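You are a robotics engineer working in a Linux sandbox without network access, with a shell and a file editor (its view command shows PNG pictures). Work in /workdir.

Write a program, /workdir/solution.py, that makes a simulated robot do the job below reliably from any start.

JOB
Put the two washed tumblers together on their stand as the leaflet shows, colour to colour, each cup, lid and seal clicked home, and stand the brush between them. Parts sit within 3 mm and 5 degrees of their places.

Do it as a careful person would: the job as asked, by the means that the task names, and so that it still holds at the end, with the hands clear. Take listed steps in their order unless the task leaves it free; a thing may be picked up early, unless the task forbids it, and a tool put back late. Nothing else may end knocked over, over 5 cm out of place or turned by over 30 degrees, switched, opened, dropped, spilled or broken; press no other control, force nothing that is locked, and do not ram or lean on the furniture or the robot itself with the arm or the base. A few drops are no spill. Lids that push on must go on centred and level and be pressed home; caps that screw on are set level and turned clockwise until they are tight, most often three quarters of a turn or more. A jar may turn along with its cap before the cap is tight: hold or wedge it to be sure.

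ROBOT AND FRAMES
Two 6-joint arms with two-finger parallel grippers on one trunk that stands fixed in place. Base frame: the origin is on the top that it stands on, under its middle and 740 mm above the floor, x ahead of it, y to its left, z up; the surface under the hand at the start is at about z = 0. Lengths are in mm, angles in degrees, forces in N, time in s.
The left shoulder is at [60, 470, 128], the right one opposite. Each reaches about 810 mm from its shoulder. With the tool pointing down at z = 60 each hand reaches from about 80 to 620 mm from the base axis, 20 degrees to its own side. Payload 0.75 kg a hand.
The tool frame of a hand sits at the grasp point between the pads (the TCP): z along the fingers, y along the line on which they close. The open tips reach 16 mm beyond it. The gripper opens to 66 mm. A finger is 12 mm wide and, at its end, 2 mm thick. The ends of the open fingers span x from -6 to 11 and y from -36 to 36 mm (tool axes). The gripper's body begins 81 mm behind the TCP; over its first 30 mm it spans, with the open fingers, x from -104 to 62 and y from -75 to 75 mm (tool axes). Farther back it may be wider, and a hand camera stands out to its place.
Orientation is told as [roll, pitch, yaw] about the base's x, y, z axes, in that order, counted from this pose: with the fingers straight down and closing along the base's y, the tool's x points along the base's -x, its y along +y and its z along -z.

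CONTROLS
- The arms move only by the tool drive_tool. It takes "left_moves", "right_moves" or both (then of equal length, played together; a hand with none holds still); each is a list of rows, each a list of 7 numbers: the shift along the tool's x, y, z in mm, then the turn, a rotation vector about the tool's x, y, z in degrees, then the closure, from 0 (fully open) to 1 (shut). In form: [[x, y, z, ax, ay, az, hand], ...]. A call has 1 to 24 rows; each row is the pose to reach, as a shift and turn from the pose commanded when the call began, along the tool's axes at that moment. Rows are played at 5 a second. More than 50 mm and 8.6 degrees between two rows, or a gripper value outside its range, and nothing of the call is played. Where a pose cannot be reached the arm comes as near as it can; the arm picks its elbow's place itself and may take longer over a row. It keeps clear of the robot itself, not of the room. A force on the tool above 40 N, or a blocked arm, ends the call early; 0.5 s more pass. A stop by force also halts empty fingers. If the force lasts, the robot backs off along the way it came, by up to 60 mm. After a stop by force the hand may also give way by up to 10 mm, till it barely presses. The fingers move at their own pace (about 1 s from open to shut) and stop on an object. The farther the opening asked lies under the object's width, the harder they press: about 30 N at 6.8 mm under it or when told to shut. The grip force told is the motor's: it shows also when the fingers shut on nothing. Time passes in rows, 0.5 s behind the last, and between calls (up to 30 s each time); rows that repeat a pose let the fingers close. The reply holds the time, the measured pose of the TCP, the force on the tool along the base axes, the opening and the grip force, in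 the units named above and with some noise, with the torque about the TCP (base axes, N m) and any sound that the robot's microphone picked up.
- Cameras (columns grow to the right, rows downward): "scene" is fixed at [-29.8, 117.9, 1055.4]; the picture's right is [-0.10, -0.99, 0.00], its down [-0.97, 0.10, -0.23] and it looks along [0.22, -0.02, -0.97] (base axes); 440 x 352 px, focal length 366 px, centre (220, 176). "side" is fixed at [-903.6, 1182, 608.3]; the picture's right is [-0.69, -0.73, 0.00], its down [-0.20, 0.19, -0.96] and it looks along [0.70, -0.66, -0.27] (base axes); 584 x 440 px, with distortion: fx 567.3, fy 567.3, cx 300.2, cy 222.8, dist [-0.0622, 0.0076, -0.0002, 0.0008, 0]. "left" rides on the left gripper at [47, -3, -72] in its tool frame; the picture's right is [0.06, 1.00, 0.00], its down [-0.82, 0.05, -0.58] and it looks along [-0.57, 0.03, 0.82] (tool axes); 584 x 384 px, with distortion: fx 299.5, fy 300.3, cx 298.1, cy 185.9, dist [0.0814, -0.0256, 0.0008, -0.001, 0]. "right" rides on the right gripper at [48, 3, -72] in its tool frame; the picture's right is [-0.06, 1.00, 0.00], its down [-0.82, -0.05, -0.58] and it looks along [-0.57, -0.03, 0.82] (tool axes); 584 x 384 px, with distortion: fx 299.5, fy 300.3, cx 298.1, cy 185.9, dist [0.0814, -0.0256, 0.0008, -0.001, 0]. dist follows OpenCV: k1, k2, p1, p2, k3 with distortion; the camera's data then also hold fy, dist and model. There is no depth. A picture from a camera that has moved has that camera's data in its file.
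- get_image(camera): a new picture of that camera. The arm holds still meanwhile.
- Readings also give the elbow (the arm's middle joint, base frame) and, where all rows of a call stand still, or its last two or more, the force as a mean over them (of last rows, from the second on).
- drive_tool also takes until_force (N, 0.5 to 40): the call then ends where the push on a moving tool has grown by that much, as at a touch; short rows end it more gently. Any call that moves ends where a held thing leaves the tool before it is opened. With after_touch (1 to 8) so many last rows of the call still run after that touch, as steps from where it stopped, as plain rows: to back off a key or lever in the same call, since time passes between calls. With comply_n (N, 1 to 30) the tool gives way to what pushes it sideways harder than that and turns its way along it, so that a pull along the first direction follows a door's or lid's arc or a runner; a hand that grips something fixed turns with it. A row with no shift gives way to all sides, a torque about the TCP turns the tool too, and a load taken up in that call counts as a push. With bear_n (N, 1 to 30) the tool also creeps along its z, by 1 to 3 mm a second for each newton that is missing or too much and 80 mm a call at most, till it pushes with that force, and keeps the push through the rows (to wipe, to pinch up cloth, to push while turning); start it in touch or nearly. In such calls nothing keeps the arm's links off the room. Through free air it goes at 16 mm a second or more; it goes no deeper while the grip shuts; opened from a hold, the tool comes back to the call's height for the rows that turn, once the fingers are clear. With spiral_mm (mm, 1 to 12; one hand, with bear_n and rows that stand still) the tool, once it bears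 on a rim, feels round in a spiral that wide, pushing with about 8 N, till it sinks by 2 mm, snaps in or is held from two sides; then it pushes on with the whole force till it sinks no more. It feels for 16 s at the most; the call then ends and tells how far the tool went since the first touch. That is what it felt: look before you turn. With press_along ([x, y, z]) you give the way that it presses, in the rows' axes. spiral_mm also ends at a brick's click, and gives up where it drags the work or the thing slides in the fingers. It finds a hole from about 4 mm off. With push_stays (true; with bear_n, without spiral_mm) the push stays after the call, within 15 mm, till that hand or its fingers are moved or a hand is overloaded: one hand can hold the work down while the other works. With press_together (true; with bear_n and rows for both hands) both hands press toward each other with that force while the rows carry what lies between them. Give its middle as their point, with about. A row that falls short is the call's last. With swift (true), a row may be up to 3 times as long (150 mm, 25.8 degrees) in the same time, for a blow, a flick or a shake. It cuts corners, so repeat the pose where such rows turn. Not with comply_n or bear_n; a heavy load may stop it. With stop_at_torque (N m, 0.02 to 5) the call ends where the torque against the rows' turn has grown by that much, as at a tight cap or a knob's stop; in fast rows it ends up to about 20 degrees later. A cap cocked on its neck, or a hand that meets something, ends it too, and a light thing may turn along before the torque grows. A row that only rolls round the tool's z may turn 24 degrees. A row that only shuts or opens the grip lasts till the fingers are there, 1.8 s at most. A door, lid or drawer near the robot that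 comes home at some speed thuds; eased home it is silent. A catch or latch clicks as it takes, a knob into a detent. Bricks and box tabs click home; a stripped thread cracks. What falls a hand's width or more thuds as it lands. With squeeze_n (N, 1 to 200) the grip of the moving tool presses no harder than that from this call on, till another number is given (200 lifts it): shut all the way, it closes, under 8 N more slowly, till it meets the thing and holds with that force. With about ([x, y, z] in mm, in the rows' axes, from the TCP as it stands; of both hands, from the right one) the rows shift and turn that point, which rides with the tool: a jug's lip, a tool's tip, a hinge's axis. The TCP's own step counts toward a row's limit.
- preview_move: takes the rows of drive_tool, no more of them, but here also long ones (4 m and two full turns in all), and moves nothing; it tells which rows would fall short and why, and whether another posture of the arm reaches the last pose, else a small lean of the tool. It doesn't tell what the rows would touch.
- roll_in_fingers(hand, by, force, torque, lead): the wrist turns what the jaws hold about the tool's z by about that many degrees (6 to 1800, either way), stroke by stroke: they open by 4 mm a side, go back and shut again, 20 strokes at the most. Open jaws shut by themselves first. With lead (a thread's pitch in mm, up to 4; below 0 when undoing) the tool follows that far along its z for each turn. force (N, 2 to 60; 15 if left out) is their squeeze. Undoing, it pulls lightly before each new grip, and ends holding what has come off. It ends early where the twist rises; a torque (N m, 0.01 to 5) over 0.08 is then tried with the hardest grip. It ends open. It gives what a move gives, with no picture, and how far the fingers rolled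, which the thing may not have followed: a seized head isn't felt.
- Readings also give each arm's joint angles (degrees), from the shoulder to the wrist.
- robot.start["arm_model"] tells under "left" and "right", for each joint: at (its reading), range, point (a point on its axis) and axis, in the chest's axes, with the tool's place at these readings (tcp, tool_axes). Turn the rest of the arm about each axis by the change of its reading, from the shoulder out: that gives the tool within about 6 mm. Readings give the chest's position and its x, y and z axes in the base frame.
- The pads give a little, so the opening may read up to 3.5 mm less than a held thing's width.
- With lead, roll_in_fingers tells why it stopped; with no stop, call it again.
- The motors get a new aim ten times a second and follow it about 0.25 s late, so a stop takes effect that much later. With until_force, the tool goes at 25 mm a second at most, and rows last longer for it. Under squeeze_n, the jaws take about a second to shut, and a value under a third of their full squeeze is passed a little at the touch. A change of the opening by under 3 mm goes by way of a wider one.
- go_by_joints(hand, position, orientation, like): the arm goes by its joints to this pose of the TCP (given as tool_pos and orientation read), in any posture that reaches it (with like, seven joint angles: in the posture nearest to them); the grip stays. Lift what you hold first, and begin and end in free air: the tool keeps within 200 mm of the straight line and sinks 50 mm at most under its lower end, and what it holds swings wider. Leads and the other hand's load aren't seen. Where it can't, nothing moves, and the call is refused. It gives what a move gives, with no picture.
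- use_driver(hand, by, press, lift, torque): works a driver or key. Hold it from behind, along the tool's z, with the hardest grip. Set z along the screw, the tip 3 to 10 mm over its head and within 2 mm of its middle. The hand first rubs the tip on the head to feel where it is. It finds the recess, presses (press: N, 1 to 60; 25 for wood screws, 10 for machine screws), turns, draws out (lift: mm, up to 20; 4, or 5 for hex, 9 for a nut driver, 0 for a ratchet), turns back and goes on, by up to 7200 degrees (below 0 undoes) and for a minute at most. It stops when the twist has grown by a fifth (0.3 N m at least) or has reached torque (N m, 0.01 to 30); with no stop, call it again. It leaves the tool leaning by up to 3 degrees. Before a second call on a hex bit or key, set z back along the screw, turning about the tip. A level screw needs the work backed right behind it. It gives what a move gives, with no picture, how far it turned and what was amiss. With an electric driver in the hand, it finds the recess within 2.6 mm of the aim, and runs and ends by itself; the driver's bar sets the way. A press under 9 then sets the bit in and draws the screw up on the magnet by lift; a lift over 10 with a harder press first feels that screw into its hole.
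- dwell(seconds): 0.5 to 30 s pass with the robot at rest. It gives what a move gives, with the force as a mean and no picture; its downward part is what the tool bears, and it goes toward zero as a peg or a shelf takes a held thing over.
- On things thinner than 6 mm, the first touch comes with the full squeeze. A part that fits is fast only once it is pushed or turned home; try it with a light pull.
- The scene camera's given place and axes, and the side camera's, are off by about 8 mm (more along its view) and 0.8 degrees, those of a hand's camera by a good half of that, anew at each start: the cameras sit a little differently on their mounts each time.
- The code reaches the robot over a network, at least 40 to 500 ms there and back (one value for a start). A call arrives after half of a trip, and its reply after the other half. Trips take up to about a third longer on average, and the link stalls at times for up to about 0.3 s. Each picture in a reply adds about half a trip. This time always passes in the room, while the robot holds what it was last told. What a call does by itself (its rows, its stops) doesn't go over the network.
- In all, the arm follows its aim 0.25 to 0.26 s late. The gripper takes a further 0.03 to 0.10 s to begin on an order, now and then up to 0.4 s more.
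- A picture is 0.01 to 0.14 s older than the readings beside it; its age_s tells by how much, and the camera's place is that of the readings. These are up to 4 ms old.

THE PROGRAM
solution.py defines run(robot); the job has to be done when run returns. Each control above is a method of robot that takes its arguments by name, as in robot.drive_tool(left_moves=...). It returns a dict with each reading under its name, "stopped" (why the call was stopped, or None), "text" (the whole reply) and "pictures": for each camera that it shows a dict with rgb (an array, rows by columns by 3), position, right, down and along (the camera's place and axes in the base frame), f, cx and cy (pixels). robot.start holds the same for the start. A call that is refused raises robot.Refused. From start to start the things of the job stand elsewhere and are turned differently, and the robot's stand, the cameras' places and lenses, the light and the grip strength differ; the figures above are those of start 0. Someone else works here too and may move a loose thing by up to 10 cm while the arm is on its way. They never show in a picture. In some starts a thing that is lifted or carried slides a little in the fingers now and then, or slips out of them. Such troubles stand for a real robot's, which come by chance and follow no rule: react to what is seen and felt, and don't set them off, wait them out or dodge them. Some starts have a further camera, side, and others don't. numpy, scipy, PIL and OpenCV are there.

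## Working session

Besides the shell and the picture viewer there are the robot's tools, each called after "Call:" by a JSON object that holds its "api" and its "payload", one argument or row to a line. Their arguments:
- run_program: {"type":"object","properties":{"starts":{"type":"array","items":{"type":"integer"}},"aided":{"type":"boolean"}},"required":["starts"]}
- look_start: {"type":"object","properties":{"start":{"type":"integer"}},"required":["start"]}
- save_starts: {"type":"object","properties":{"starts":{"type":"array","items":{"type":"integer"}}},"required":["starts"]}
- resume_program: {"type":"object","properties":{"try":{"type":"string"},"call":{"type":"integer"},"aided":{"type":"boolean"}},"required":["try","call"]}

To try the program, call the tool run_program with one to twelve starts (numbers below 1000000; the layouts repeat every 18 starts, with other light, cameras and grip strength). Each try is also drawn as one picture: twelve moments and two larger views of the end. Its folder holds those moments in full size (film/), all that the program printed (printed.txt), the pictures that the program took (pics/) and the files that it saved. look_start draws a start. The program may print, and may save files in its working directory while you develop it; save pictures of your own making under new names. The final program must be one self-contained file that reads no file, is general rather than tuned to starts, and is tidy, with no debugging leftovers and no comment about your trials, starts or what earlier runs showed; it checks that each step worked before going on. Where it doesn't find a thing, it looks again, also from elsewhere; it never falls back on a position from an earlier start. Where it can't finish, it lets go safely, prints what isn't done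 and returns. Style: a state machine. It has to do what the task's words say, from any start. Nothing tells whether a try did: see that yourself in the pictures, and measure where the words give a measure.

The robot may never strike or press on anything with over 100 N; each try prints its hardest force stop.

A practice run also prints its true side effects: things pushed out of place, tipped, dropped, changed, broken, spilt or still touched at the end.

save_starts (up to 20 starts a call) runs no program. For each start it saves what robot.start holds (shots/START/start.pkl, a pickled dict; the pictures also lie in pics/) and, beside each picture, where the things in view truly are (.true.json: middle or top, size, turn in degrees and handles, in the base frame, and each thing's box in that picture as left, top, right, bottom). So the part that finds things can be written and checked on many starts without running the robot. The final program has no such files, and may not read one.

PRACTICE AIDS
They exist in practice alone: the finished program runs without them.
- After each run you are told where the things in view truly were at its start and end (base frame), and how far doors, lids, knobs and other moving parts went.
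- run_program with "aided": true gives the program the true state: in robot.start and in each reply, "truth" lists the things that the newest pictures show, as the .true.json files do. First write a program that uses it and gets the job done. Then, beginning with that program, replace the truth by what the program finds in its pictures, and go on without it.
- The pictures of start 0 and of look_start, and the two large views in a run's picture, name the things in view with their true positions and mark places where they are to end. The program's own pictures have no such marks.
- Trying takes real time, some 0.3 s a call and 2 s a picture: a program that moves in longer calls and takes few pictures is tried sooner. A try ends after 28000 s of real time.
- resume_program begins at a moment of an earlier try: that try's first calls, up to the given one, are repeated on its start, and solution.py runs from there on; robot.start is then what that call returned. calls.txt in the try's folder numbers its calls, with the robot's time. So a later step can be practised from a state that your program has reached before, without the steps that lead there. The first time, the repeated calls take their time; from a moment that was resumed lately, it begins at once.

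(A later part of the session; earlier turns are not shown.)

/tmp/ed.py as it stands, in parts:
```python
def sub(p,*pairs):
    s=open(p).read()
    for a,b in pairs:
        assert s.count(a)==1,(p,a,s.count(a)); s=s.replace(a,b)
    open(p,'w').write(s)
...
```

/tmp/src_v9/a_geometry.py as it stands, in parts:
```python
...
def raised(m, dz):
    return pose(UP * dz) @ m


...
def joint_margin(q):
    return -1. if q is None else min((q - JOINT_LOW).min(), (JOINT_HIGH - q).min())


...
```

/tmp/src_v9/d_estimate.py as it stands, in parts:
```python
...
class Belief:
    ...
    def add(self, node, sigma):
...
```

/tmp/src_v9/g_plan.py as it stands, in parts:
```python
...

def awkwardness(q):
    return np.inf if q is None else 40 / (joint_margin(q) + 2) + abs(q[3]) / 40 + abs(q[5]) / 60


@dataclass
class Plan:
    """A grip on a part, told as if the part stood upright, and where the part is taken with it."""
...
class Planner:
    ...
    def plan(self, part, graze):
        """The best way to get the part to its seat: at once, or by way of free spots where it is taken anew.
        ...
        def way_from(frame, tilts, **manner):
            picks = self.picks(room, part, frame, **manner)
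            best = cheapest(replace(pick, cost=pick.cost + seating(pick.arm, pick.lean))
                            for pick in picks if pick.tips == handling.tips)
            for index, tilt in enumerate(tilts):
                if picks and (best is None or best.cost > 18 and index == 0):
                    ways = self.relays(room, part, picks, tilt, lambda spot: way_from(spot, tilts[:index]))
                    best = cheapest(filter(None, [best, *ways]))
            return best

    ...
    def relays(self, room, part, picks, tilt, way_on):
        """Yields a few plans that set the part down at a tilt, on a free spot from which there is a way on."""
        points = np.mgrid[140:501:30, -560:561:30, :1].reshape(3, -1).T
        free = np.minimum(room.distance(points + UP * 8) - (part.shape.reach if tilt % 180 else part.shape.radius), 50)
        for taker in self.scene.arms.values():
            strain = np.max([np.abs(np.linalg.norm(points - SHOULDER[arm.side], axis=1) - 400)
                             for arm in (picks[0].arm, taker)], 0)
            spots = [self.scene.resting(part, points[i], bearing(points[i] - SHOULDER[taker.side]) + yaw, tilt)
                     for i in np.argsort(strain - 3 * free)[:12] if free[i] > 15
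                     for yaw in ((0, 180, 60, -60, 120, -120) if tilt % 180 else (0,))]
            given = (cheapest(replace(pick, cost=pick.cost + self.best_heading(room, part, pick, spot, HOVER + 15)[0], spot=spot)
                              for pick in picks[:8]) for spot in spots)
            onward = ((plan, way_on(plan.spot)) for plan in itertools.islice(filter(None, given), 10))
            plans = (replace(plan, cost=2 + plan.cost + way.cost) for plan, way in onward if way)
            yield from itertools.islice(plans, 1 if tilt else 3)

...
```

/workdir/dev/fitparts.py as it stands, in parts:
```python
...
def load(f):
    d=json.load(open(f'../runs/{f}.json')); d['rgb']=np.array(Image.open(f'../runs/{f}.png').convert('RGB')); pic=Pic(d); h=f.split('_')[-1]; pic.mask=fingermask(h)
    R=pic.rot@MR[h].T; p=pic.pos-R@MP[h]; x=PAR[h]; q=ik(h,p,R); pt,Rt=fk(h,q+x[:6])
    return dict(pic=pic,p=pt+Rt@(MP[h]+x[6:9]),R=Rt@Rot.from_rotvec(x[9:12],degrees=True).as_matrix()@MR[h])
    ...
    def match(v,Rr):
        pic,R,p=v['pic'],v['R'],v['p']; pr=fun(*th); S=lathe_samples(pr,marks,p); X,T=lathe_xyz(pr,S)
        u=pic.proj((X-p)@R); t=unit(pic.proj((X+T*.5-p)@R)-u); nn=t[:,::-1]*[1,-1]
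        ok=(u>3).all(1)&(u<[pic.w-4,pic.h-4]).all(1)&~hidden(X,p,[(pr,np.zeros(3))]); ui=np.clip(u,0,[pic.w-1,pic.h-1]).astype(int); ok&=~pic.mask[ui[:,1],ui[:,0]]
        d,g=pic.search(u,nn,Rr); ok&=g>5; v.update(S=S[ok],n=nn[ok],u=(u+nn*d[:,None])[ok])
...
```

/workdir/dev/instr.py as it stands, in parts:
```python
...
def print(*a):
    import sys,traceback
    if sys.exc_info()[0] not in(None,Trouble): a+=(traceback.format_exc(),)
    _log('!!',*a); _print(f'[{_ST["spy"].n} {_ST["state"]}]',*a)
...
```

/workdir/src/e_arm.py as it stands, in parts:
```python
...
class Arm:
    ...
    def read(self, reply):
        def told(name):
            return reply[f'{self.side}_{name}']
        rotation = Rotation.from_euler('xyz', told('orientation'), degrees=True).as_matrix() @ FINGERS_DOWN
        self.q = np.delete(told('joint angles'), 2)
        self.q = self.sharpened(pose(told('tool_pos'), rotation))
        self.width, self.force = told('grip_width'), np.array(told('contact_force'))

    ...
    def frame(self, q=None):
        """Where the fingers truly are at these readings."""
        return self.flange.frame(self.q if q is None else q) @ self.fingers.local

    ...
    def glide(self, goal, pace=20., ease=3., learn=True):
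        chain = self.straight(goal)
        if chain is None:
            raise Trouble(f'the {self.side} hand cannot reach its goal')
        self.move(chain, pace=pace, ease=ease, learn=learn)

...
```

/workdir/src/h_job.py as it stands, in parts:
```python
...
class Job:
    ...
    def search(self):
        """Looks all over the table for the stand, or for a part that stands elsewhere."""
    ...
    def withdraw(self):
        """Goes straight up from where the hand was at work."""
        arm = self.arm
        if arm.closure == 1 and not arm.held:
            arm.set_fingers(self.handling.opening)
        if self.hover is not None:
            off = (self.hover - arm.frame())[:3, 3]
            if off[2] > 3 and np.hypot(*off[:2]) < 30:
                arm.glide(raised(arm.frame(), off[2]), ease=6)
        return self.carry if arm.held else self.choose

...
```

```bash
cd /workdir && cat > dev/costs.py <<'EOF'
"""per carried part: plan cost, elbow reading at insertion, motion calls in aim+insert, troubles"""
import sys,re,pickle,numpy as np,collections
rows=[]
for run in sys.argv[1:]:
    try: L={n:r for n,k,kw,r in pickle.load(open(run+'/log.pkl','rb'))}
    except Exception: continue
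    cur=None
    for l in open(run+'/log.txt'):
        m=re.match(r'  \[(\d+) t\d+\] (\w+) (.*)',l)
        if m and m[2]=='approach':
            a=re.search(r'(.*) (left|right) lean (\S+) tips \S+ cost (\S+) spot (.*)',m[3]); cur=dict(run=run[5:],part=a[1],side=a[2],lean=a[3],cost=float(a[4]),spot=a[5].strip()!='None',tr=[],n=0,q=None,ins=False); rows.append(cur)
        if not cur: continue
        if m: st=m[2]
        if m and m[2]=='insert': cur['q']=np.delete(L[int(m[1])][cur['side']+'_joint angles'],2); cur['ins']=True
        if l.startswith('      #') and st in('aim','insert'): cur['n']+=1
        if l.startswith('!!') and not re.search('dev drop|left the tool|swung|not where|nowhere|All parts|cpu|no hand',l): cur['tr'].append(l[3:].split(':')[0].split()[0]+':'+l.split(':')[1].strip()[-22:])
rows=[r for r in rows if r['ins'] and not r['spot']]
for lo,hi in((-9,4),(4,6),(6,8),(8,10),(10,12),(12,14),(14,16),(16,99)):
    R=[r for r in rows if lo<=r['cost']<hi]; print('cost',lo,hi,len(R),'calls %.1f'%np.mean([r['n'] for r in R]),'troubled',sum(bool(r['tr']) for r in R))
for lo,hi in((-9,10),(10,15),(15,20),(20,25),(25,30),(30,40),(40,60),(60,200)):
    R=[r for r in rows if lo<=r['q'][2]<hi]
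    if R: print('elbow',lo,hi,len(R),'calls %.1f'%np.mean([r['n'] for r in R]),'troubled',sum(bool(r['tr']) for r in R),'cost %.0f'%np.mean([r['cost'] for r in R]))
for r in rows:
    if r['tr']: print(r['run'],r['part'],r['side'],r['lean'],r['cost'],np.round(r['q']),dict(collections.Counter(r['tr'])))
EOF
python3 dev/costs.py runs/02[4-9]_*; sed -n 1,137p src/a_geometry.py | grep -n -A8 "def joint_margin\|^LIMITS\|^RANGE" | head -50
```

```text
126:def joint_margin(q):
127-    return -1. if q is None else min((q - JOINT_LOW).min(), (JOINT_HIGH - q).min())
128-
129-
130-def joint_load(side, q):
131-    """Rough share of the arm's weight that each joint bears."""
132-    elbow = turn(2, q[0] * JOINT_SIGN[side][0]) @ turn(1, q[1] + q[2])
133-    hand = np.cross(forward(side, q)[:3, 2], -UP)
134-    pitch = hand @ (elbow @ turn(2, q[3] * JOINT_SIGN[side][3]))[:, 1]Traceback (most recent call last):
  File "/workdir/dev/costs.py", line 11, in <module>
    a=re.search(r'(.*) (left|right) lean (\S+) tips \S+ cost (\S+) spot (.*)',m[3]); cur=dict(run=run[5:],part=a[1],side=a[2],lean=a[3],cost=float(a[4]),spot=a[5].strip()!='None',tr=[],n=0,q=None,ins=False); rows.append(cur)
                                                                                                               ~^^^
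TypeError: 'NoneType' object is not subscriptable
```

```bash
cd /workdir && sed -i "s/r'(.\*) (left|right) lean (\\\\S+) tips \\\\S+ cost/r'(.*) (left|right) lean (\\\\S+) (?:tips \\\\S+ )?cost/" dev/costs.py && grep -h " approach " runs/024_*/log.txt | head -2; python3 dev/costs.py runs/02[4-9]_*; sed -n 72,137p src/a_geometry.py
```

```text
  [18 t26] approach teal boot left lean 10 cost 5 spot None
  [49 t94] approach orange boot left lean -10 cost 4 spot None
cost -9 4 244 calls 7.9 troubled 9
cost 4 6 121 calls 10.1 troubled 3
cost 6 8 134 calls 12.7 troubled 2
cost 8 10 90 calls 13.3 troubled 2
cost 10 12 44 calls 12.1 troubled 2
cost 12 14 26 calls 28.2 troubled 13
cost 14 16 7 calls 12.7 troubled 1
cost 16 99 17 calls 12.1 troubled 2
elbow 20 25 1 calls 12.0 troubled 1 cost 17
elbow 25 30 4 calls 14.8 troubled 1 cost 16
elbow 30 40 19 calls 14.4 troubled 2 cost 9
elbow 40 60 150 calls 10.6 troubled 2 cost 6
elbow 60 200 509 calls 11.1 troubled 28 cost 5
024_start33 orange straw right -90 10.0 [ 75.  19.  88. -88.  89. -68.] {'Not:brush': 1}
024_start45 orange cup left 35 11.0 [62. 49. 35. -0. 62.  1.] {'insert:it does not go in': 1}
025_start48 brush right 40 -0.0 [ 47.  10.  94.  40.  59. -76.] {'Not:nge seal, orange straw': 1}
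025_start49 brush right 40 -1.0 [ 49.  -1. 109.  12.  34. -25.] {'Not:al straw, orange straw': 1}
025_start50 teal straw right 40 -2.0 [ 43.  14.  88.  14.  42. -24.] {'Not:nge seal, orange straw': 1}
025_start51 brush right 40 -1.0 [ 50. -10. 118.  14.  32. -14.] {'Not:al straw, orange straw': 1}
025_start56 brush right 40 -0.0 [ 64.  12.  92. -37.  61.  83.] {'Not: teal seal, teal straw': 1}
025_start59 orange boot left 28 17.0 [60. 59. 30.  1. 62.  2.] {'insert:it does not go in': 1}
025_start59 brush right 55 0.0 [  32.   21.   87.   56.   79. -100.] {'Not:nge seal, orange straw': 1}
026_start48 brush right 80 12.0 [ 84.  27.  77. -66.  94. 102.] {'Not:teal straw': 1}
026_start50 brush right 55 5.0 [ 68.  13.  89. -56.  55.  78.] {'Not:nge seal, orange straw': 1}
026_start56 teal cup left -70 14.0 [ 80.  29.  88. -76.  56. -70.] {'insert:it does not go in': 1}
026_start59 teal straw right 40 -2.0 [ 56. -10. 117.  -2.  34.   4.] {'Not:orange straw': 1}
026_start61 orange cup left -70 12.0 [ 36.  -1. 136.  22.  19. -32.] {'insert:it does not go in': 5}
026_start61 orange cup left -70 12.0 [ 38.   5. 123.   4.  38. -14.] {'insert:it does not go in': 5}
026_start61 orange cup left -70 12.0 [ 39.   4. 125.   2.  34. -15.] {'insert:it does not go in': 5}
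026_start61 orange cup left -70 12.0 [ 37.   6. 123.   6.  38. -18.] {'insert:it does not go in': 5}
026_start61 orange cup left -70 12.0 [ 38.   6. 121.   5.  41. -16.] {'insert:it does not go in': 5}
026_start61 orange cup left -70 12.0 [ 37.   6. 122.   5.  39. -19.] {'insert:it does not go in': 5}
026_start61 orange cup left -70 12.0 [ 38.   7. 120.   4.  41. -18.] {'insert:it does not go in': 5}
026_start61 orange cup left -70 12.0 [ 37.   7. 121.   5.  39. -20.] {'insert:it does not go in': 5}
026_start61 orange cup left -70 12.0 [ 37.   7. 120.   5.  40. -20.] {'insert:it does not go in': 5}
026_start61 orange cup left -70 12.0 [ 37.   7. 120.   5.  40. -20.] {'insert:it does not go in': 5}
026_start61 orange cup left -70 12.0 [ 36.   7. 120.   7.  39. -23.] {'insert:it does not go in': 5}
026_start61 brush right 55 6.0 [ 32.   3. 102.  56.  66. -91.] {'Not:al straw, orange straw': 1}
026_start62 orange boot right 20 8.0 [ 52.   6. 117. -10.  39.  29.] {'insert:it does not go in': 1}
026_start62 brush right 90 9.0 [  10.   16.  110.   90.   93. -129.] {'Not:orange seal': 1}
026_start63 teal seal left 10 4.0 [59. 40. 40.  3. 88. -2.] {'carry: cannot reach its goal': 1}
027_start50 brush right 55 5.0 [ 68.  13.  89. -55.  54.  78.] {'Not:nge seal, orange straw': 1}
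027_start59 brush right 40 -0.0 [ 38.  13.  90.  40.  66. -78.] {'Not:orange straw': 1}
027_start70 teal cup left 10 3.0 [64. 41. 44. -1. 83.  6.] {'carry: cannot reach its goal': 1}
028_start59 brush right 55 6.0 [ 34.  11.  92.  56.  68. -86.] {'Not:orange straw': 1}
029_start77 orange boot left 28 17.0 [60. 62. 25. -0. 65.  2.] {'insert:it does not go in': 1, 'withdraw: cannot reach its goal': 7}
029_start81 orange cup left 35 12.0 [62. 48. 36.  0. 61.  2.] {'insert:it does not go in': 1}
    return np.degrees(np.arctan2(v[1], v[0]))


def angle_between(a, b):
    return np.degrees(np.arccos(np.clip(unit(a) @ unit(b), -1, 1)))


def leaning(heading, lean):
    """Tool rotation with level jaws, the fingers leaning from straight down toward heading."""
    return turn(2, heading) @ turn(1, -lean) @ FINGERS_DOWN


# -------------------------------------------------------------- kinematics

SHOULDER = {'left': np.array([60., 470., 128.]), 'right': np.array([60., -470., 128.])}
JOINT_SIGN = {'left': np.array([-1., 1, 1, -1, 1, -1]), 'right': np.ones(6)}
JOINT_AXIS = (2, 1, 1, 2, 1, 2)
LINKS = np.array([[0, 0, 0], [59.55, 0, 300], [0, 0, 0], [0, 0, 300], [0, 0, 0], [0, 0, 199.7]])
JOINT_LOW = np.array([-170., -95., 22., -168., 12., -170.])
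JOINT_HIGH = np.array([170., 65., 165., 168., 121., 170.])


def forward(side, q, twists=False):
    """Tool pose for joint angles; on request also each joint's step per degree."""
    p, r, columns = SHOULDER[side], np.eye(3), []
    for axis, sign, angle, link in zip(JOINT_AXIS, JOINT_SIGN[side], q, LINKS):
        if twists:
            columns.append(adjoint(pose(p, r))[:, 3 + axis] * sign)
        r = r @ turn(axis, sign * angle)
        p = p + r @ link
    return (pose(p, r), np.array(columns).T) if twists else pose(p, r)


def backward(side, tool):
    """Joint angles for a tool pose (elbow up, wrist bent forward), or None out of reach."""
    upper, fore = np.linalg.norm(LINKS[1]), LINKS[3, 2]
    crook = np.arctan2(LINKS[1, 0], LINKS[1, 2])
    wrist = tool[:3, 3] - tool[:3, 2] * LINKS[5, 2] - SHOULDER[side]
    c = (wrist @ wrist - upper ** 2 - fore ** 2) / (2 * upper * fore)
    if abs(c) > 1:
        return None
    bend = np.arccos(c)
    lift = np.arctan2(np.hypot(*wrist[:2]), wrist[2]) - np.arctan2(fore * np.sin(bend), upper + fore * c)
    arm = np.r_[bearing(wrist), np.degrees([lift - crook, bend + crook])]
    m = (turn(2, arm[0]) @ turn(1, arm[1] + arm[2])).T @ tool[:3, :3]
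    hand = np.degrees([np.arctan2(m[1, 2], m[0, 2]), np.arccos(np.clip(m[2, 2], -1, 1)),
                       np.arctan2(m[2, 1], -m[2, 0])])
    return np.r_[arm, hand] * JOINT_SIGN[side]


def elbow_at(side, q):
    return SHOULDER[side] + turn(2, q[0] * JOINT_SIGN[side][0]) @ turn(1, q[1]) @ LINKS[1]


def joint_margin(q):
    return -1. if q is None else min((q - JOINT_LOW).min(), (JOINT_HIGH - q).min())


def joint_load(side, q):
    """Rough share of the arm's weight that each joint bears."""
    elbow = turn(2, q[0] * JOINT_SIGN[side][0]) @ turn(1, q[1] + q[2])
    hand = np.cross(forward(side, q)[:3, 2], -UP)
    pitch = hand @ (elbow @ turn(2, q[3] * JOINT_SIGN[side][3]))[:, 1]
    fore = np.sin(np.radians(q[1] + q[2]))
    return np.array([0, .55 * np.sin(np.radians(q[1] + 11)) + .35 * fore + .1 * pitch,
                     .75 * fore + .25 * pitch, hand @ elbow[:, 2] * JOINT_SIGN[side][3], pitch, 0])
```

```bash
cd /workdir && cat > /tmp/e.py <<'EOF'
exec(open('/workdir/dev/ed.py').read())
sub('src/g_plan.py',
("""def awkwardness(q):
    return np.inf if q is None else 40 / (joint_margin(q) + 2) + abs(q[3]) / 40 + abs(q[5]) / 60
""","""def awkwardness(q):
    \"\"\"Joints near their limits, a twisted wrist and a stretched arm all make for coarse work.\"\"\"
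    if q is None:
        return np.inf
    return 40 / (joint_margin(q) + 2) + abs(q[3]) / 40 + abs(q[5]) / 60 + max(0, 45 - q[2]) / 3
"""),
("best.cost > 18 and","best.cost > 13 and"),
("cost=2 + plan.cost + way.cost)","cost=2 + tilt / 15 + plan.cost + way.cost)"))
sub('src/h_job.py',
("""            if off[2] > 3 and np.hypot(*off[:2]) < 30:
                arm.glide(raised(arm.frame(), off[2]), ease=6)
""","""            goal = next(filter(arm.straight, (raised(arm.frame(), off[2] * share) for share in (1, .7, .4))), None)
            if off[2] > 3 and np.hypot(*off[:2]) < 30 and goal is not None:
                arm.glide(goal, ease=6)
"""),
("Goes straight up from where the hand was at work.","Goes straight up from where the hand was at work, as far as the arm reaches."))
EOF
python3 /tmp/e.py; export OMP_NUM_THREADS=1 && (timeout 570 python3 dev/mock.py 0 1 2 3 4 5 6 7 8 > /tmp/mock_a.txt 2>&1 & timeout 570 python3 dev/mock.py 9 10 11 12 13 14 15 16 17 > /tmp/mock_b.txt 2>&1; wait); cat /tmp/mock_a.txt /tmp/mock_b.txt | grep -v "All parts\|Gimbal\|reply =" | sed 's/ \[[LR]-\?[0-9]*\]//g' | cut -c1-220
```

```text
0 tbo:L20(5) obo:L0(3) tcu:L10(2) ocu:L10(3) tli:L0(3) oli:R20(4) tse:L0(2) ose:R20(5) tst:R55(7) ost:R55(7) br:R55(8) | sim 428s calls 241 pics 84 cpu 23
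1 tbo:L0(3) obo:R10(4) tcu:L0(2) ocu:L10(2) tli:L0(2) oli:R10(3) tse:L0(2) ose:R10(3) tst:R55(6) ost:R55(7) br:R55(6) | sim 437s calls 243 pics 84 cpu 23
2 tbo:R0(3) obo:R10(5) tcu:L20(4) ocu:R28(8) tli:R20(4) oli:R0(2) tse:L20(4) ose:R0(3) tst:R55(7) ost:R70(7) br:R70(8) | sim 425s calls 238 pics 84 cpu 21
3 tbo:R10(6) obo:R0(3) tcu:L20(4) ocu:L10(7)> ocu:R0(2) tli:L20(5) oli:R10(2) tse:L20(6) ose:R0(2) tst:R55(7) ost:R80(8) br:R70(7) | sim 469s calls 257 pics 91 cpu 29
4 tbo:R0(3) obo:R0(3) tcu:R10(4) ocu:L0(6)> ocu:R10(2) tli:R20(6) oli:R10(3) tse:L28(8) ose:R0(3) tst:R55(7) ost:R70(7) br:R-55(18) | sim 476s calls 257 pics 91 cpu 31
5 tbo:R0(2) obo:L0(9)> obo:R10(4) tcu:R10(3) ocu:L42(13) tli:R28(7) oli:R10(3) tse:R28(7) ose:R0(2) tst:R70(7) ost:R55(8) br:R55(7) | sim 477s calls 256 pics 91 cpu 28
6 tbo:R0(3) obo:L0(3) tcu:L28(7) ocu:L0(3) tli:L28(8) oli:R10(3) tse:L28(10) ose:R10(4) tst:R55(7) ost:R70(9) br:R55(6) | sim 446s calls 245 pics 84 cpu 29
7 tbo:R0(4) obo:L10(7)> obo:R0(2) tcu:R20(4) ocu:L20(11)> ocu:R0(2) tli:R10(3) oli:R10(4) tse:L20(5) ose:R-10(6) tst:R110(17) ost:R90(10) br:R55(6) | sim 516s calls 274 pics 98 cpu 29
8 tbo:R0(3) obo:R20(9) tcu:R28(6) ocu:L42(11) tli:R35(8) oli:R10(3) tse:L0(7)> tse:R10(2) ose:R0(4) tst:R55(7) ost:R55(7) br:R55(6) | sim 457s calls 254 pics 91 cpu 24
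9 tbo:R0(4) obo:R0(2) tcu:L20(5) ocu:L10(6)> ocu:R10(2) tli:L20(5) oli:R10(4) tse:L20(5) ose:R10(3) tst:R55(7) ost:R70(7) br:R55(7) | sim 455s calls 256 pics 91 cpu 27
10 tbo:R-10(3) obo:R0(2) tcu:R20(4) ocu:L28(6) tli:R20(5) oli:R10(3) tse:L35(10) ose:R0(3) tst:R55(7) ost:R90(9) br:R55(6) | sim 451s calls 245 pics 84 cpu 22
11 tbo:R0(3) obo:R10(4) tcu:R35(8) ocu:L20(4) tli:R20(4) oli:R20(5) tse:L35(11) ose:R20(6) tst:R55(7) ost:R70(7) br:R55(5) | sim 432s calls 241 pics 84 cpu 21
12 tbo:R0(2) obo:L20(9) tcu:L20(4) ocu:L28(6) tli:R10(3) oli:R10(4) tse:L20(5) ose:R0(3) tst:R55(7) ost:R80(8) br:R80(12) | sim 427s calls 238 pics 84 cpu 23
13 tbo:R0(3) obo:R20(8) tcu:L10(3) ocu:L35(11) tli:L10(4) oli:R0(3) tse:L20(5) ose:R0(3) tst:R55(7) ost:R55(7) br:R55(6) | sim 435s calls 242 pics 84 cpu 26
14 tbo:R0(4) obo:L0(3) tcu:L35(8) ocu:L10(3) tli:R35(9) oli:R20(5) tse:L35(11) ose:R20(5) tst:R55(6) ost:R55(6) br:R55(5) | sim 442s calls 244 pics 84 cpu 21
15 tbo:R0(3) obo:R0(3) tcu:R35(8) ocu:L28(7) tli:R28(7) oli:R0(3) tse:L0(7)> tse:R10(2) ose:R0(3) tst:R90(10) ost:R100(12) br:R-100(12) | sim 477s calls 260 pics 91 cpu 30
16 tbo:L10(5) obo:L-10(4) tcu:L20(4) ocu:L0(2) tli:L20(5) oli:R10(3) tse:L20(5) ose:R10(4) tst:R55(7) ost:R55(7) br:R55(6) | sim 437s calls 244 pics 84 cpu 27
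17 tbo:R10(3) obo:R-20(9) tcu:L10(3) ocu:L20(4) tli:L10(3) oli:R20(5) tse:L10(3) ose:R20(6) tst:R55(7) ost:R55(7) br:R55(7) | sim 422s calls 240 pics 84 cpu 23
```

```bash
cd /workdir && sed -n 1,70p src/a_geometry.py; cat src/c_picture.py; sed -n 1,96p src/d_estimate.py; cat src/*.py | awk 'length>130' | wc -l; cat src/*.py | awk 'length>120' | wc -l; python3 -m pyflakes --version 2>&1 | head -1
```

```text
import contextlib
import copy
import functools
import itertools
import re
from dataclasses import dataclass, replace

import cv2
import numpy as np
from scipy.sparse.csgraph import dijkstra
from scipy.spatial.distance import cdist
from scipy.spatial.transform import Rotation

# ---------------------------------------------------------------- geometry

UP = np.array([0., 0., 1.])
FINGERS_DOWN = np.diag([-1., 1., -1.])


def unit(v):
    return v / np.maximum(np.linalg.norm(v, axis=-1, keepdims=True), 1e-9)


def turn(axis, degrees):
    """Rotation matrix about coordinate axis 0, 1 or 2."""
    c, s = np.cos(np.radians(degrees)), np.sin(np.radians(degrees))
    i, j = (axis + 1) % 3, (axis + 2) % 3
    m = np.eye(3)
    m[i, i], m[i, j], m[j, i], m[j, j] = c, -s, s, c
    return m


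def pose(position=(0, 0, 0), rotation=None):
    m = np.eye(4)
    m[:3, 3] = position
    if rotation is not None:
        m[:3, :3] = rotation
    return m


def inverse(m):
    return pose(-m[:3, :3].T @ m[:3, 3], m[:3, :3].T)


def apply(m, points):
    return np.asarray(points, float) @ m[:3, :3].T + m[:3, 3]


def raised(m, dz):
    return pose(UP * dz) @ m


def step_pose(step):
    """Pose of a six-vector: shift in mm, then rotation vector in degrees."""
    return pose(step[:3], cv2.Rodrigues(np.radians(step[3:]).astype(float))[0])


def pose_step(m):
    return np.r_[m[:3, 3], Rotation.from_matrix(m[:3, :3]).as_rotvec(degrees=True)]


def adjoint(m):
    """Carries a small six-vector step from frame m into the frame that m is given in."""
    (x, y, z), r = np.radians(m[:3, 3]), m[:3, :3]
    a = np.zeros((6, 6))
    a[:3, :3] = a[3:, 3:] = r
    a[:3, 3:] = np.array([[0, -z, y], [z, 0, -x], [-y, x, 0]]) @ r
    return a




# ---------------------------------------------------------------- pictures

def camera_pose(data):
    u, _, vt = np.linalg.svd(np.c_[data['right'], data['down'], data['along']])
    return pose(data['position'], u @ vt)


class Lens:
    def __init__(self, data):
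        self.size = np.array(data['rgb'].shape[1::-1])
        self.focal = np.array([data['f'], data.get('fy', data['f'])])
        self.centre = np.array([data['cx'], data['cy']])
        self.dist = np.array(data.get('dist', np.zeros(5)), float)

    def project(self, points):
        xy = points[..., :2] / np.maximum(points[..., 2:], 1)
        x, y = xy[..., 0], xy[..., 1]
        k1, k2, p1, p2, k3 = self.dist
        r2 = np.minimum(x * x + y * y, 2.5)
        skew = np.stack([2 * p1 * x * y + p2 * (r2 + 2 * x * x), 2 * p2 * x * y + p1 * (r2 + 2 * y * y)], -1)
        bent = xy * (1 + r2 * (k1 + r2 * (k2 + r2 * k3)))[..., None] + skew * (r2 < 2.5)[..., None]
        return bent * self.focal + self.centre

    def rays(self, pixels):
        flat = cv2.undistortPoints(((pixels - self.centre) / self.focal).reshape(-1, 1, 2), np.eye(3), self.dist)
        return np.c_[flat[:, 0], np.ones(len(flat))]

    def cover(self, mask, points, grow):
        """Fills the outline of camera-frame points into the mask, grown by some pixels."""
        points = points[points[:, 2] > 8]
        if len(points) > 2:
            hull = cv2.convexHull(np.clip(self.project(points), -5000, 5000).round().astype(np.int32))
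            cv2.fillConvexPoly(mask, hull, 1)
            cv2.polylines(mask, [hull], True, 1, 2 * grow)

    def lookup(self, maps, layers, pixels):
        """Values of stacked maps at the pixels; the maps' border stands for all that lies outside."""
        at = np.clip(pixels + .5, 0, self.size - 1).astype(int)
        return maps[layers, at[..., 1], at[..., 0]]


class Picture:
    """A picture's paint masks and edges."""
    DIRECTIONS, GAMMA = 8, 1.6
    OPPONENT = np.array([[20 / 3] * 3, [30, -30, 0], [0, 30, -30]], np.float32).T

    def __init__(self, data):
        self.lens = Lens(data)
        smooth = cv2.GaussianBlur(data['rgb'].astype(np.float32), (0, 0), .7) + 4
        chroma = -np.diff(np.log(smooth), axis=2)
        light = smooth.mean(2)
        usable = (light > 25) & (light < 235)
        grey = np.zeros(2)
        for spread in (.4, .15, .08):
            plain = usable & (np.linalg.norm(chroma - grey, axis=2) < spread)
            grey = np.median(chroma[plain], axis=0) if plain.any() else grey
        red, yellow = np.moveaxis(chroma - grey, 2, 0)
        self.light = light
        standing_out = light / cv2.blur(light, (41, 41))
        ridge = light / cv2.morphologyEx(light, cv2.MORPH_OPEN, np.ones((41, 41), np.uint8))
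        neutral = (.35 - np.hypot(red, yellow)) / .1
        washed_out = (smooth.max(2) > 252) & (smooth.min(2) < 235)
        red = red * (1 + 1.5 * washed_out)
        orange = np.minimum((red - .17) / .12, (yellow - .04) / .1)
        paints = np.array([(-red - .1) / .12, np.minimum(orange, (red - .3 * yellow - .14) / .12),
                           np.minimum(orange, (red - .5 * yellow - .02) / .06),
                           np.minimum((red + yellow - .2) / .2, (.55 - red) / .1), neutral,
                           np.minimum(np.minimum(standing_out - 1.05, ridge - 1.2) / .15, neutral),
                           np.minimum((.97 - standing_out) / .12, neutral)])
        paints[1:3] = np.maximum(paints[1:3], (smooth[..., 0] > 252) * (yellow - .08) / .1)     # overlit orange is yellow
        paints[:3] = np.maximum(paints[:3], .58 * (smooth.min(2) > 235))        # glare may hide any colour
        self.paints = self.framed(np.clip(paints, 0, 1))
        balance = np.exp([-grey[0], 0, grey[1]]).astype(np.float32)
        self.linear = cv2.GaussianBlur(((data['rgb'] + np.float32(4)) * balance) ** self.GAMMA, (0, 0), .7)
        opponent = np.sqrt(smooth * balance) @ self.OPPONENT
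        dx, dy = (cv2.Sobel(opponent, cv2.CV_32F, *order, scale=1 / 8) for order in ((1, 0), (0, 1)))
        total = (dx * dx + dy * dy).sum(2) + 1e-6
        self.grain = max(float(np.sqrt(np.median(total))), .8)
        strength = np.sqrt(np.clip((np.sqrt(total) / self.grain - 2) / 6, 0, 1))
        layers = []
        for a in np.arange(self.DIRECTIONS) * np.pi / self.DIRECTIONS:
            share = ((dx * np.float32(np.cos(a)) + dy * np.float32(np.sin(a))) ** 2).sum(2) / total
            layers.append(strength * np.clip(share * 5 - 3.7, 0, 1))
        self.edges = [self.framed(np.array([cv2.GaussianBlur(layer, (0, 0), blur) for layer in layers]))
                      for blur in (1., 3.)]

    @staticmethod
    def framed(maps):
        maps[:, [0, -1]] = maps[:, :, [0, -1]] = 0
        return maps

    def nearest_edges(self, pixels, normals, reach):
        """For each pixel the offset along its normal to the likeliest edge, and whether there is one.

        The edge is sought in nearly linear light, where blur does not shift it.
        """
        offsets = np.arange(-reach - 1, reach + 1.01, .5)
        line = pixels[:, None] + normals[:, None] * offsets[:, None]
        values = 0
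        for aside in (-1, 0, 1):
            at = (line + aside * (normals[:, None, ::-1] * [1, -1])).astype(np.float32)
            values = values + cv2.remap(self.linear, at, None, cv2.INTER_LINEAR, borderMode=cv2.BORDER_REPLICATE) / 3
        power = .5 / self.GAMMA
        values = power * values * values.mean(1, keepdims=True) ** (power - 1) @ self.OPPONENT
        slope = np.linalg.norm(values[:, 2:] - values[:, :-2], axis=2) / self.grain
        before, here, after = slope[:, :-2], slope[:, 1:-1], slope[:, 2:]
        offsets = offsets[2:-2]
        merit = ((here >= after) & (here > before) & (here > 2.5)) * np.minimum(here, 15)
        merit = merit * np.exp(-1.4 * (offsets / reach) ** 2)
        best = np.arange(len(pixels)), merit.argmax(1)
        fine = .25 * (before[best] - after[best]) / np.minimum(before[best] - 2 * here[best] + after[best], -1e-6)
        return offsets[best[1]] + fine, merit[best] > 0


# -------------------------------------------------------------- estimation

class Belief:
    """One Kalman filter over the errors of the arms and the poses of all things."""

    def __init__(self):
        self.nodes, self.cov = [], np.zeros((0, 0))

    def add(self, node, sigma):
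        first = len(self.cov)
        self.cov = np.pad(self.cov, (0, len(sigma)))
        index = np.arange(first, len(self.cov))
        self.cov[index, index] = np.square(sigma)
        if node not in self.nodes:
            self.nodes.append(node)
        return index

    def update(self, jacobian, fit):
        cross = self.cov @ jacobian.T
        gain = cross @ np.linalg.inv(np.eye(6) + fit.information @ (jacobian @ cross + fit.noise))
        self.cov -= gain @ fit.information @ cross.T
        self.cov = (self.cov + self.cov.T) / 2
        for node in self.nodes:
            node.correct(gain @ fit.evidence)


class Node:
    """A frame whose pose on its parent (the table, if there is none) is being estimated."""

    def __init__(self, belief, parent=None, local=np.eye(4), sigma=(0,) * 6):
        self.belief, self.parent, self.local = belief, parent, local
        self.index = belief.add(self, sigma)

    def frame(self):
        return self.parent.frame() @ self.local if self.parent else self.local

    def jacobian(self):
        columns = self.parent.jacobian() if self.parent else np.zeros((6, len(self.belief.cov)))
        columns[:, self.index] += adjoint(self.frame())
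        return columns

    def correct(self, change):
        self.local = self.local @ step_pose(change[self.index])

    def doubt(self, sigma, about):
        """Covariance of the node's own step, for deviations told in the frame about."""
        spread = adjoint(inverse(self.frame()) @ about) * np.array(sigma)
        return spread @ spread.T

    def loosen(self, cov):
        self.belief.cov[np.ix_(self.index, self.index)] += cov

    def fade(self, share):
        self.belief.cov[self.index] *= share
        self.belief.cov[:, self.index] *= share


class Flange(Node):
    """The true tool frame: the joint readings plus their offsets and flex, and a small wandering rest."""
    WANDER = np.array([.5, .5, .4, .1, .1, .1])

    def __init__(self, belief, side, q):
        super().__init__(belief, sigma=self.WANDER)
        self.side, self.q, self.error = side, q, np.zeros(12)
        self.error_index = belief.add(self, [1.5, 1.5, 1.5, 2, 2, 2.5, 0, .7, .7, .7, .7, 0])

    def offsets(self, q):
        return self.error[:6] + self.error[6:] * joint_load(self.side, q)

    def frame(self, q=None):
        q = self.q if q is None else q
        return forward(self.side, q + self.offsets(q)) @ self.local

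    def readings_for(self, frame):
        q = backward(self.side, frame @ inverse(self.local))
        return None if q is None else q - self.offsets(q)

    def jacobian(self):
        columns = super().jacobian()
        twists = forward(self.side, self.q + self.offsets(self.q), True)[1]
        columns[:, self.error_index] = np.hstack([twists, twists * joint_load(self.side, self.q)])
        return columns

    def correct(self, change):
        super().correct(change)
        self.error = self.error + change[self.error_index]

    def moved_to(self, q):
        share = np.exp(-np.linalg.norm(q - self.q) / 15)
        self.q, self.local = q, step_pose(pose_step(self.local) * share)
        self.fade(share)
        self.loosen(np.diag((1 - share ** 2) * self.WANDER ** 2))
        drifting = self.error_index[:6]
        self.belief.cov[drifting, drifting] += (1 - share) * .02 ** 2
5
27
python3.13: No module named pyflakes
```

```bash
cd /workdir && awk 'length>120 {print FILENAME":"FNR": "$0}' src/*.py; python3 - <<'EOF'
import ast,re,glob,collections
s=''.join(open(f).read() for f in sorted(glob.glob('/workdir/src/*.py'))); t=ast.parse(s)
words=collections.Counter(re.findall(r'\w+',s))
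names=set()
for n in ast.walk(t):
    if isinstance(n,(ast.FunctionDef,ast.ClassDef)): names.add(n.name)
    if isinstance(n,ast.Name) and isinstance(n.ctx,ast.Store): names.add(n.id)
    if isinstance(n,ast.Attribute) and isinstance(n.ctx,ast.Store): names.add(n.attr)
    if isinstance(n,ast.arg): names.add(n.arg)
    if isinstance(n,ast.alias): names.add(n.name)
print('once:',[n for n in names if words[n]==1])
loads={n.attr for n in ast.walk(t) if isinstance(n,ast.Attribute) and isinstance(n.ctx,ast.Load)}
print('attrs never read:',{n.attr for n in ast.walk(t) if isinstance(n,ast.Attribute) and isinstance(n.ctx,ast.Store)}-loads)
for f in ast.walk(t):
    if isinstance(f,ast.FunctionDef):
        st={n.id for n in ast.walk(f) if isinstance(n,ast.Name) and isinstance(n.ctx,ast.Store)}|{a.arg for a in f.args.args}
        ld={n.id for n in ast.walk(f) if isinstance(n,ast.Name) and isinstance(n.ctx,ast.Load)}
        if st-ld-{'_','self'}: print(f.name,st-ld-{'_','self'})
EOF
```

```text
src/b_shapes.py:127:     'lid': ([(0, 10), (9.1, 10), (9.1, 0), (23.3, 0), (25.1, 2.2), (25.1, 8.65), (29.4, 8.65), (29.4, 19.55), (27.95, 21.9),
src/b_shapes.py:157:     board = Flat(list(zip(corners, np.roll(corners, 1, 0))), 'w', [p for p in wood if p[1] != -6 or abs(p[0]) == 57], 90)
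src/c_picture.py:72:         paints[1:3] = np.maximum(paints[1:3], (smooth[..., 0] > 252) * (yellow - .08) / .1)     # overlit orange is yellow
src/f_scene.py:135:             fits.update(self.discover(arm, picture, [t for t in group if t in wanted and t.lost() and not t.stray], least))
src/f_scene.py:217:         rivals = [part for part in self.parts.values() if part.colour == thing.colour and part.kind not in (thing.kind, *RODS)]
src/f_scene.py:223:         """Deviations of a thing on the table, or propped on something. A rod may lie on its rest, beside it or half on it."""
src/f_scene.py:252:             if thing not in found and fit.score > max(least, FOUND) and self.complete(fit) and self.room_for(thing, fit.result()):
src/f_scene.py:263:                 if not wanted.stray or isinstance(piece, Turned) and set(piece.paints) & set('t' if wanted.colour == 'teal' else 'op'):
src/f_scene.py:271:         """The best fits of a thing where its paint is unexplained; of a stray also propped, there and on the perches."""
src/f_scene.py:285:         fit = Fit(picture, view, thing, frame, camera @ self.belief.cov @ camera.T + self.leeway(thing, frame, propped) * freedom ** 2)
src/f_scene.py:315:         return pose(np.r_[at[:2], thing.shape.middle[2] if tilt == 0 else height] - rotation @ thing.shape.middle, rotation)
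src/f_scene.py:350:             return [pose(at, turn(2, yaw) @ turn(1, tilt)) @ pose(-thing.shape.middle) for at in sites(thing.shape.radius + 4)
src/f_scene.py:351:                     for tilt, step in ((0, 360), (25, 60), (50, 36), (75, 30), (105, 30), (130, 36), (155, 60), (180, 360))
src/f_scene.py:385:         self.perches = [top for top in near if not any(0 < (other - top)[2] and np.hypot(*(other - top)[:2]) < 9 for other in near)]
src/f_scene.py:392:         if any(old.arm is shot.arm and np.allclose(old.readings[old.arm], shot.readings[old.arm], atol=2) for old in self.shots):
src/f_scene.py:412:         """Each edge found speaks for a lead and each one missing against it. A free pose always fits a little better."""
src/f_scene.py:416:             fit = Fit(picture, view, self.part, lead.frame, lead.cov + camera @ self.scene.belief.cov @ camera.T).solve()
src/g_plan.py:66:         hand = pose(frame[:3, 3], np.c_[ahead, np.cross(axis, ahead), axis]) @ pose(UP * pad, leaning(self.roll, self.lean)) @ pose(-PAD)
src/g_plan.py:157:         return [thing for thing in self.scene.things if thing is part or thing.rests_on(part) and thing.kind not in RODS]
src/g_plan.py:195:             leans = [((side < 0) + abs(lean - min(tilt, 55)) / 25, side * lean, at) for side in (1, -1) for at in handling.widths
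src/g_plan.py:196:                      for lean in (5, 20, 30, 40, 55, 70, 80, 90, 100, 110, 120, 130, 140, 160, 180) if abs(lean - tilt) < 54]
src/g_plan.py:271:             given = (cheapest(replace(pick, cost=pick.cost + self.best_heading(room, part, pick, spot, HOVER + 15)[0], spot=spot)
src/g_plan.py:339:         detours = [arm.q + (goal - arm.q) * share + random.normal(size=6) * [20, 15, 20, 20, 25, 20] - [0, 10, 0, 0, 0, 0]
src/h_job.py:143:         """Posts the other hand where it sees the part go in. A picture tells little of depth: it looks across what is unsure."""
src/h_job.py:182:         return np.hypot(*off[:2]) < 4 + 4 * (part.kind in RODS) and abs(off[2]) < 5 and min(tilt, 180 - tilt * (part.kind == 'straw')) < 7
src/h_job.py:221:             joints = [part for part in self.parts if HANDLING[part.kind].press and self.part.colour in (part.colour, '')]
src/h_job.py:303:                 arm = self.post(arms, part.middle(), [(part, part.frame())], shunned=hunt.sights(part.middle()), close=True)
once: ['numpy']
attrs never read: {'force'}
edges {'eye'}
patches {'eye'}
hides {'eye'}
weigh {'merit'}
```

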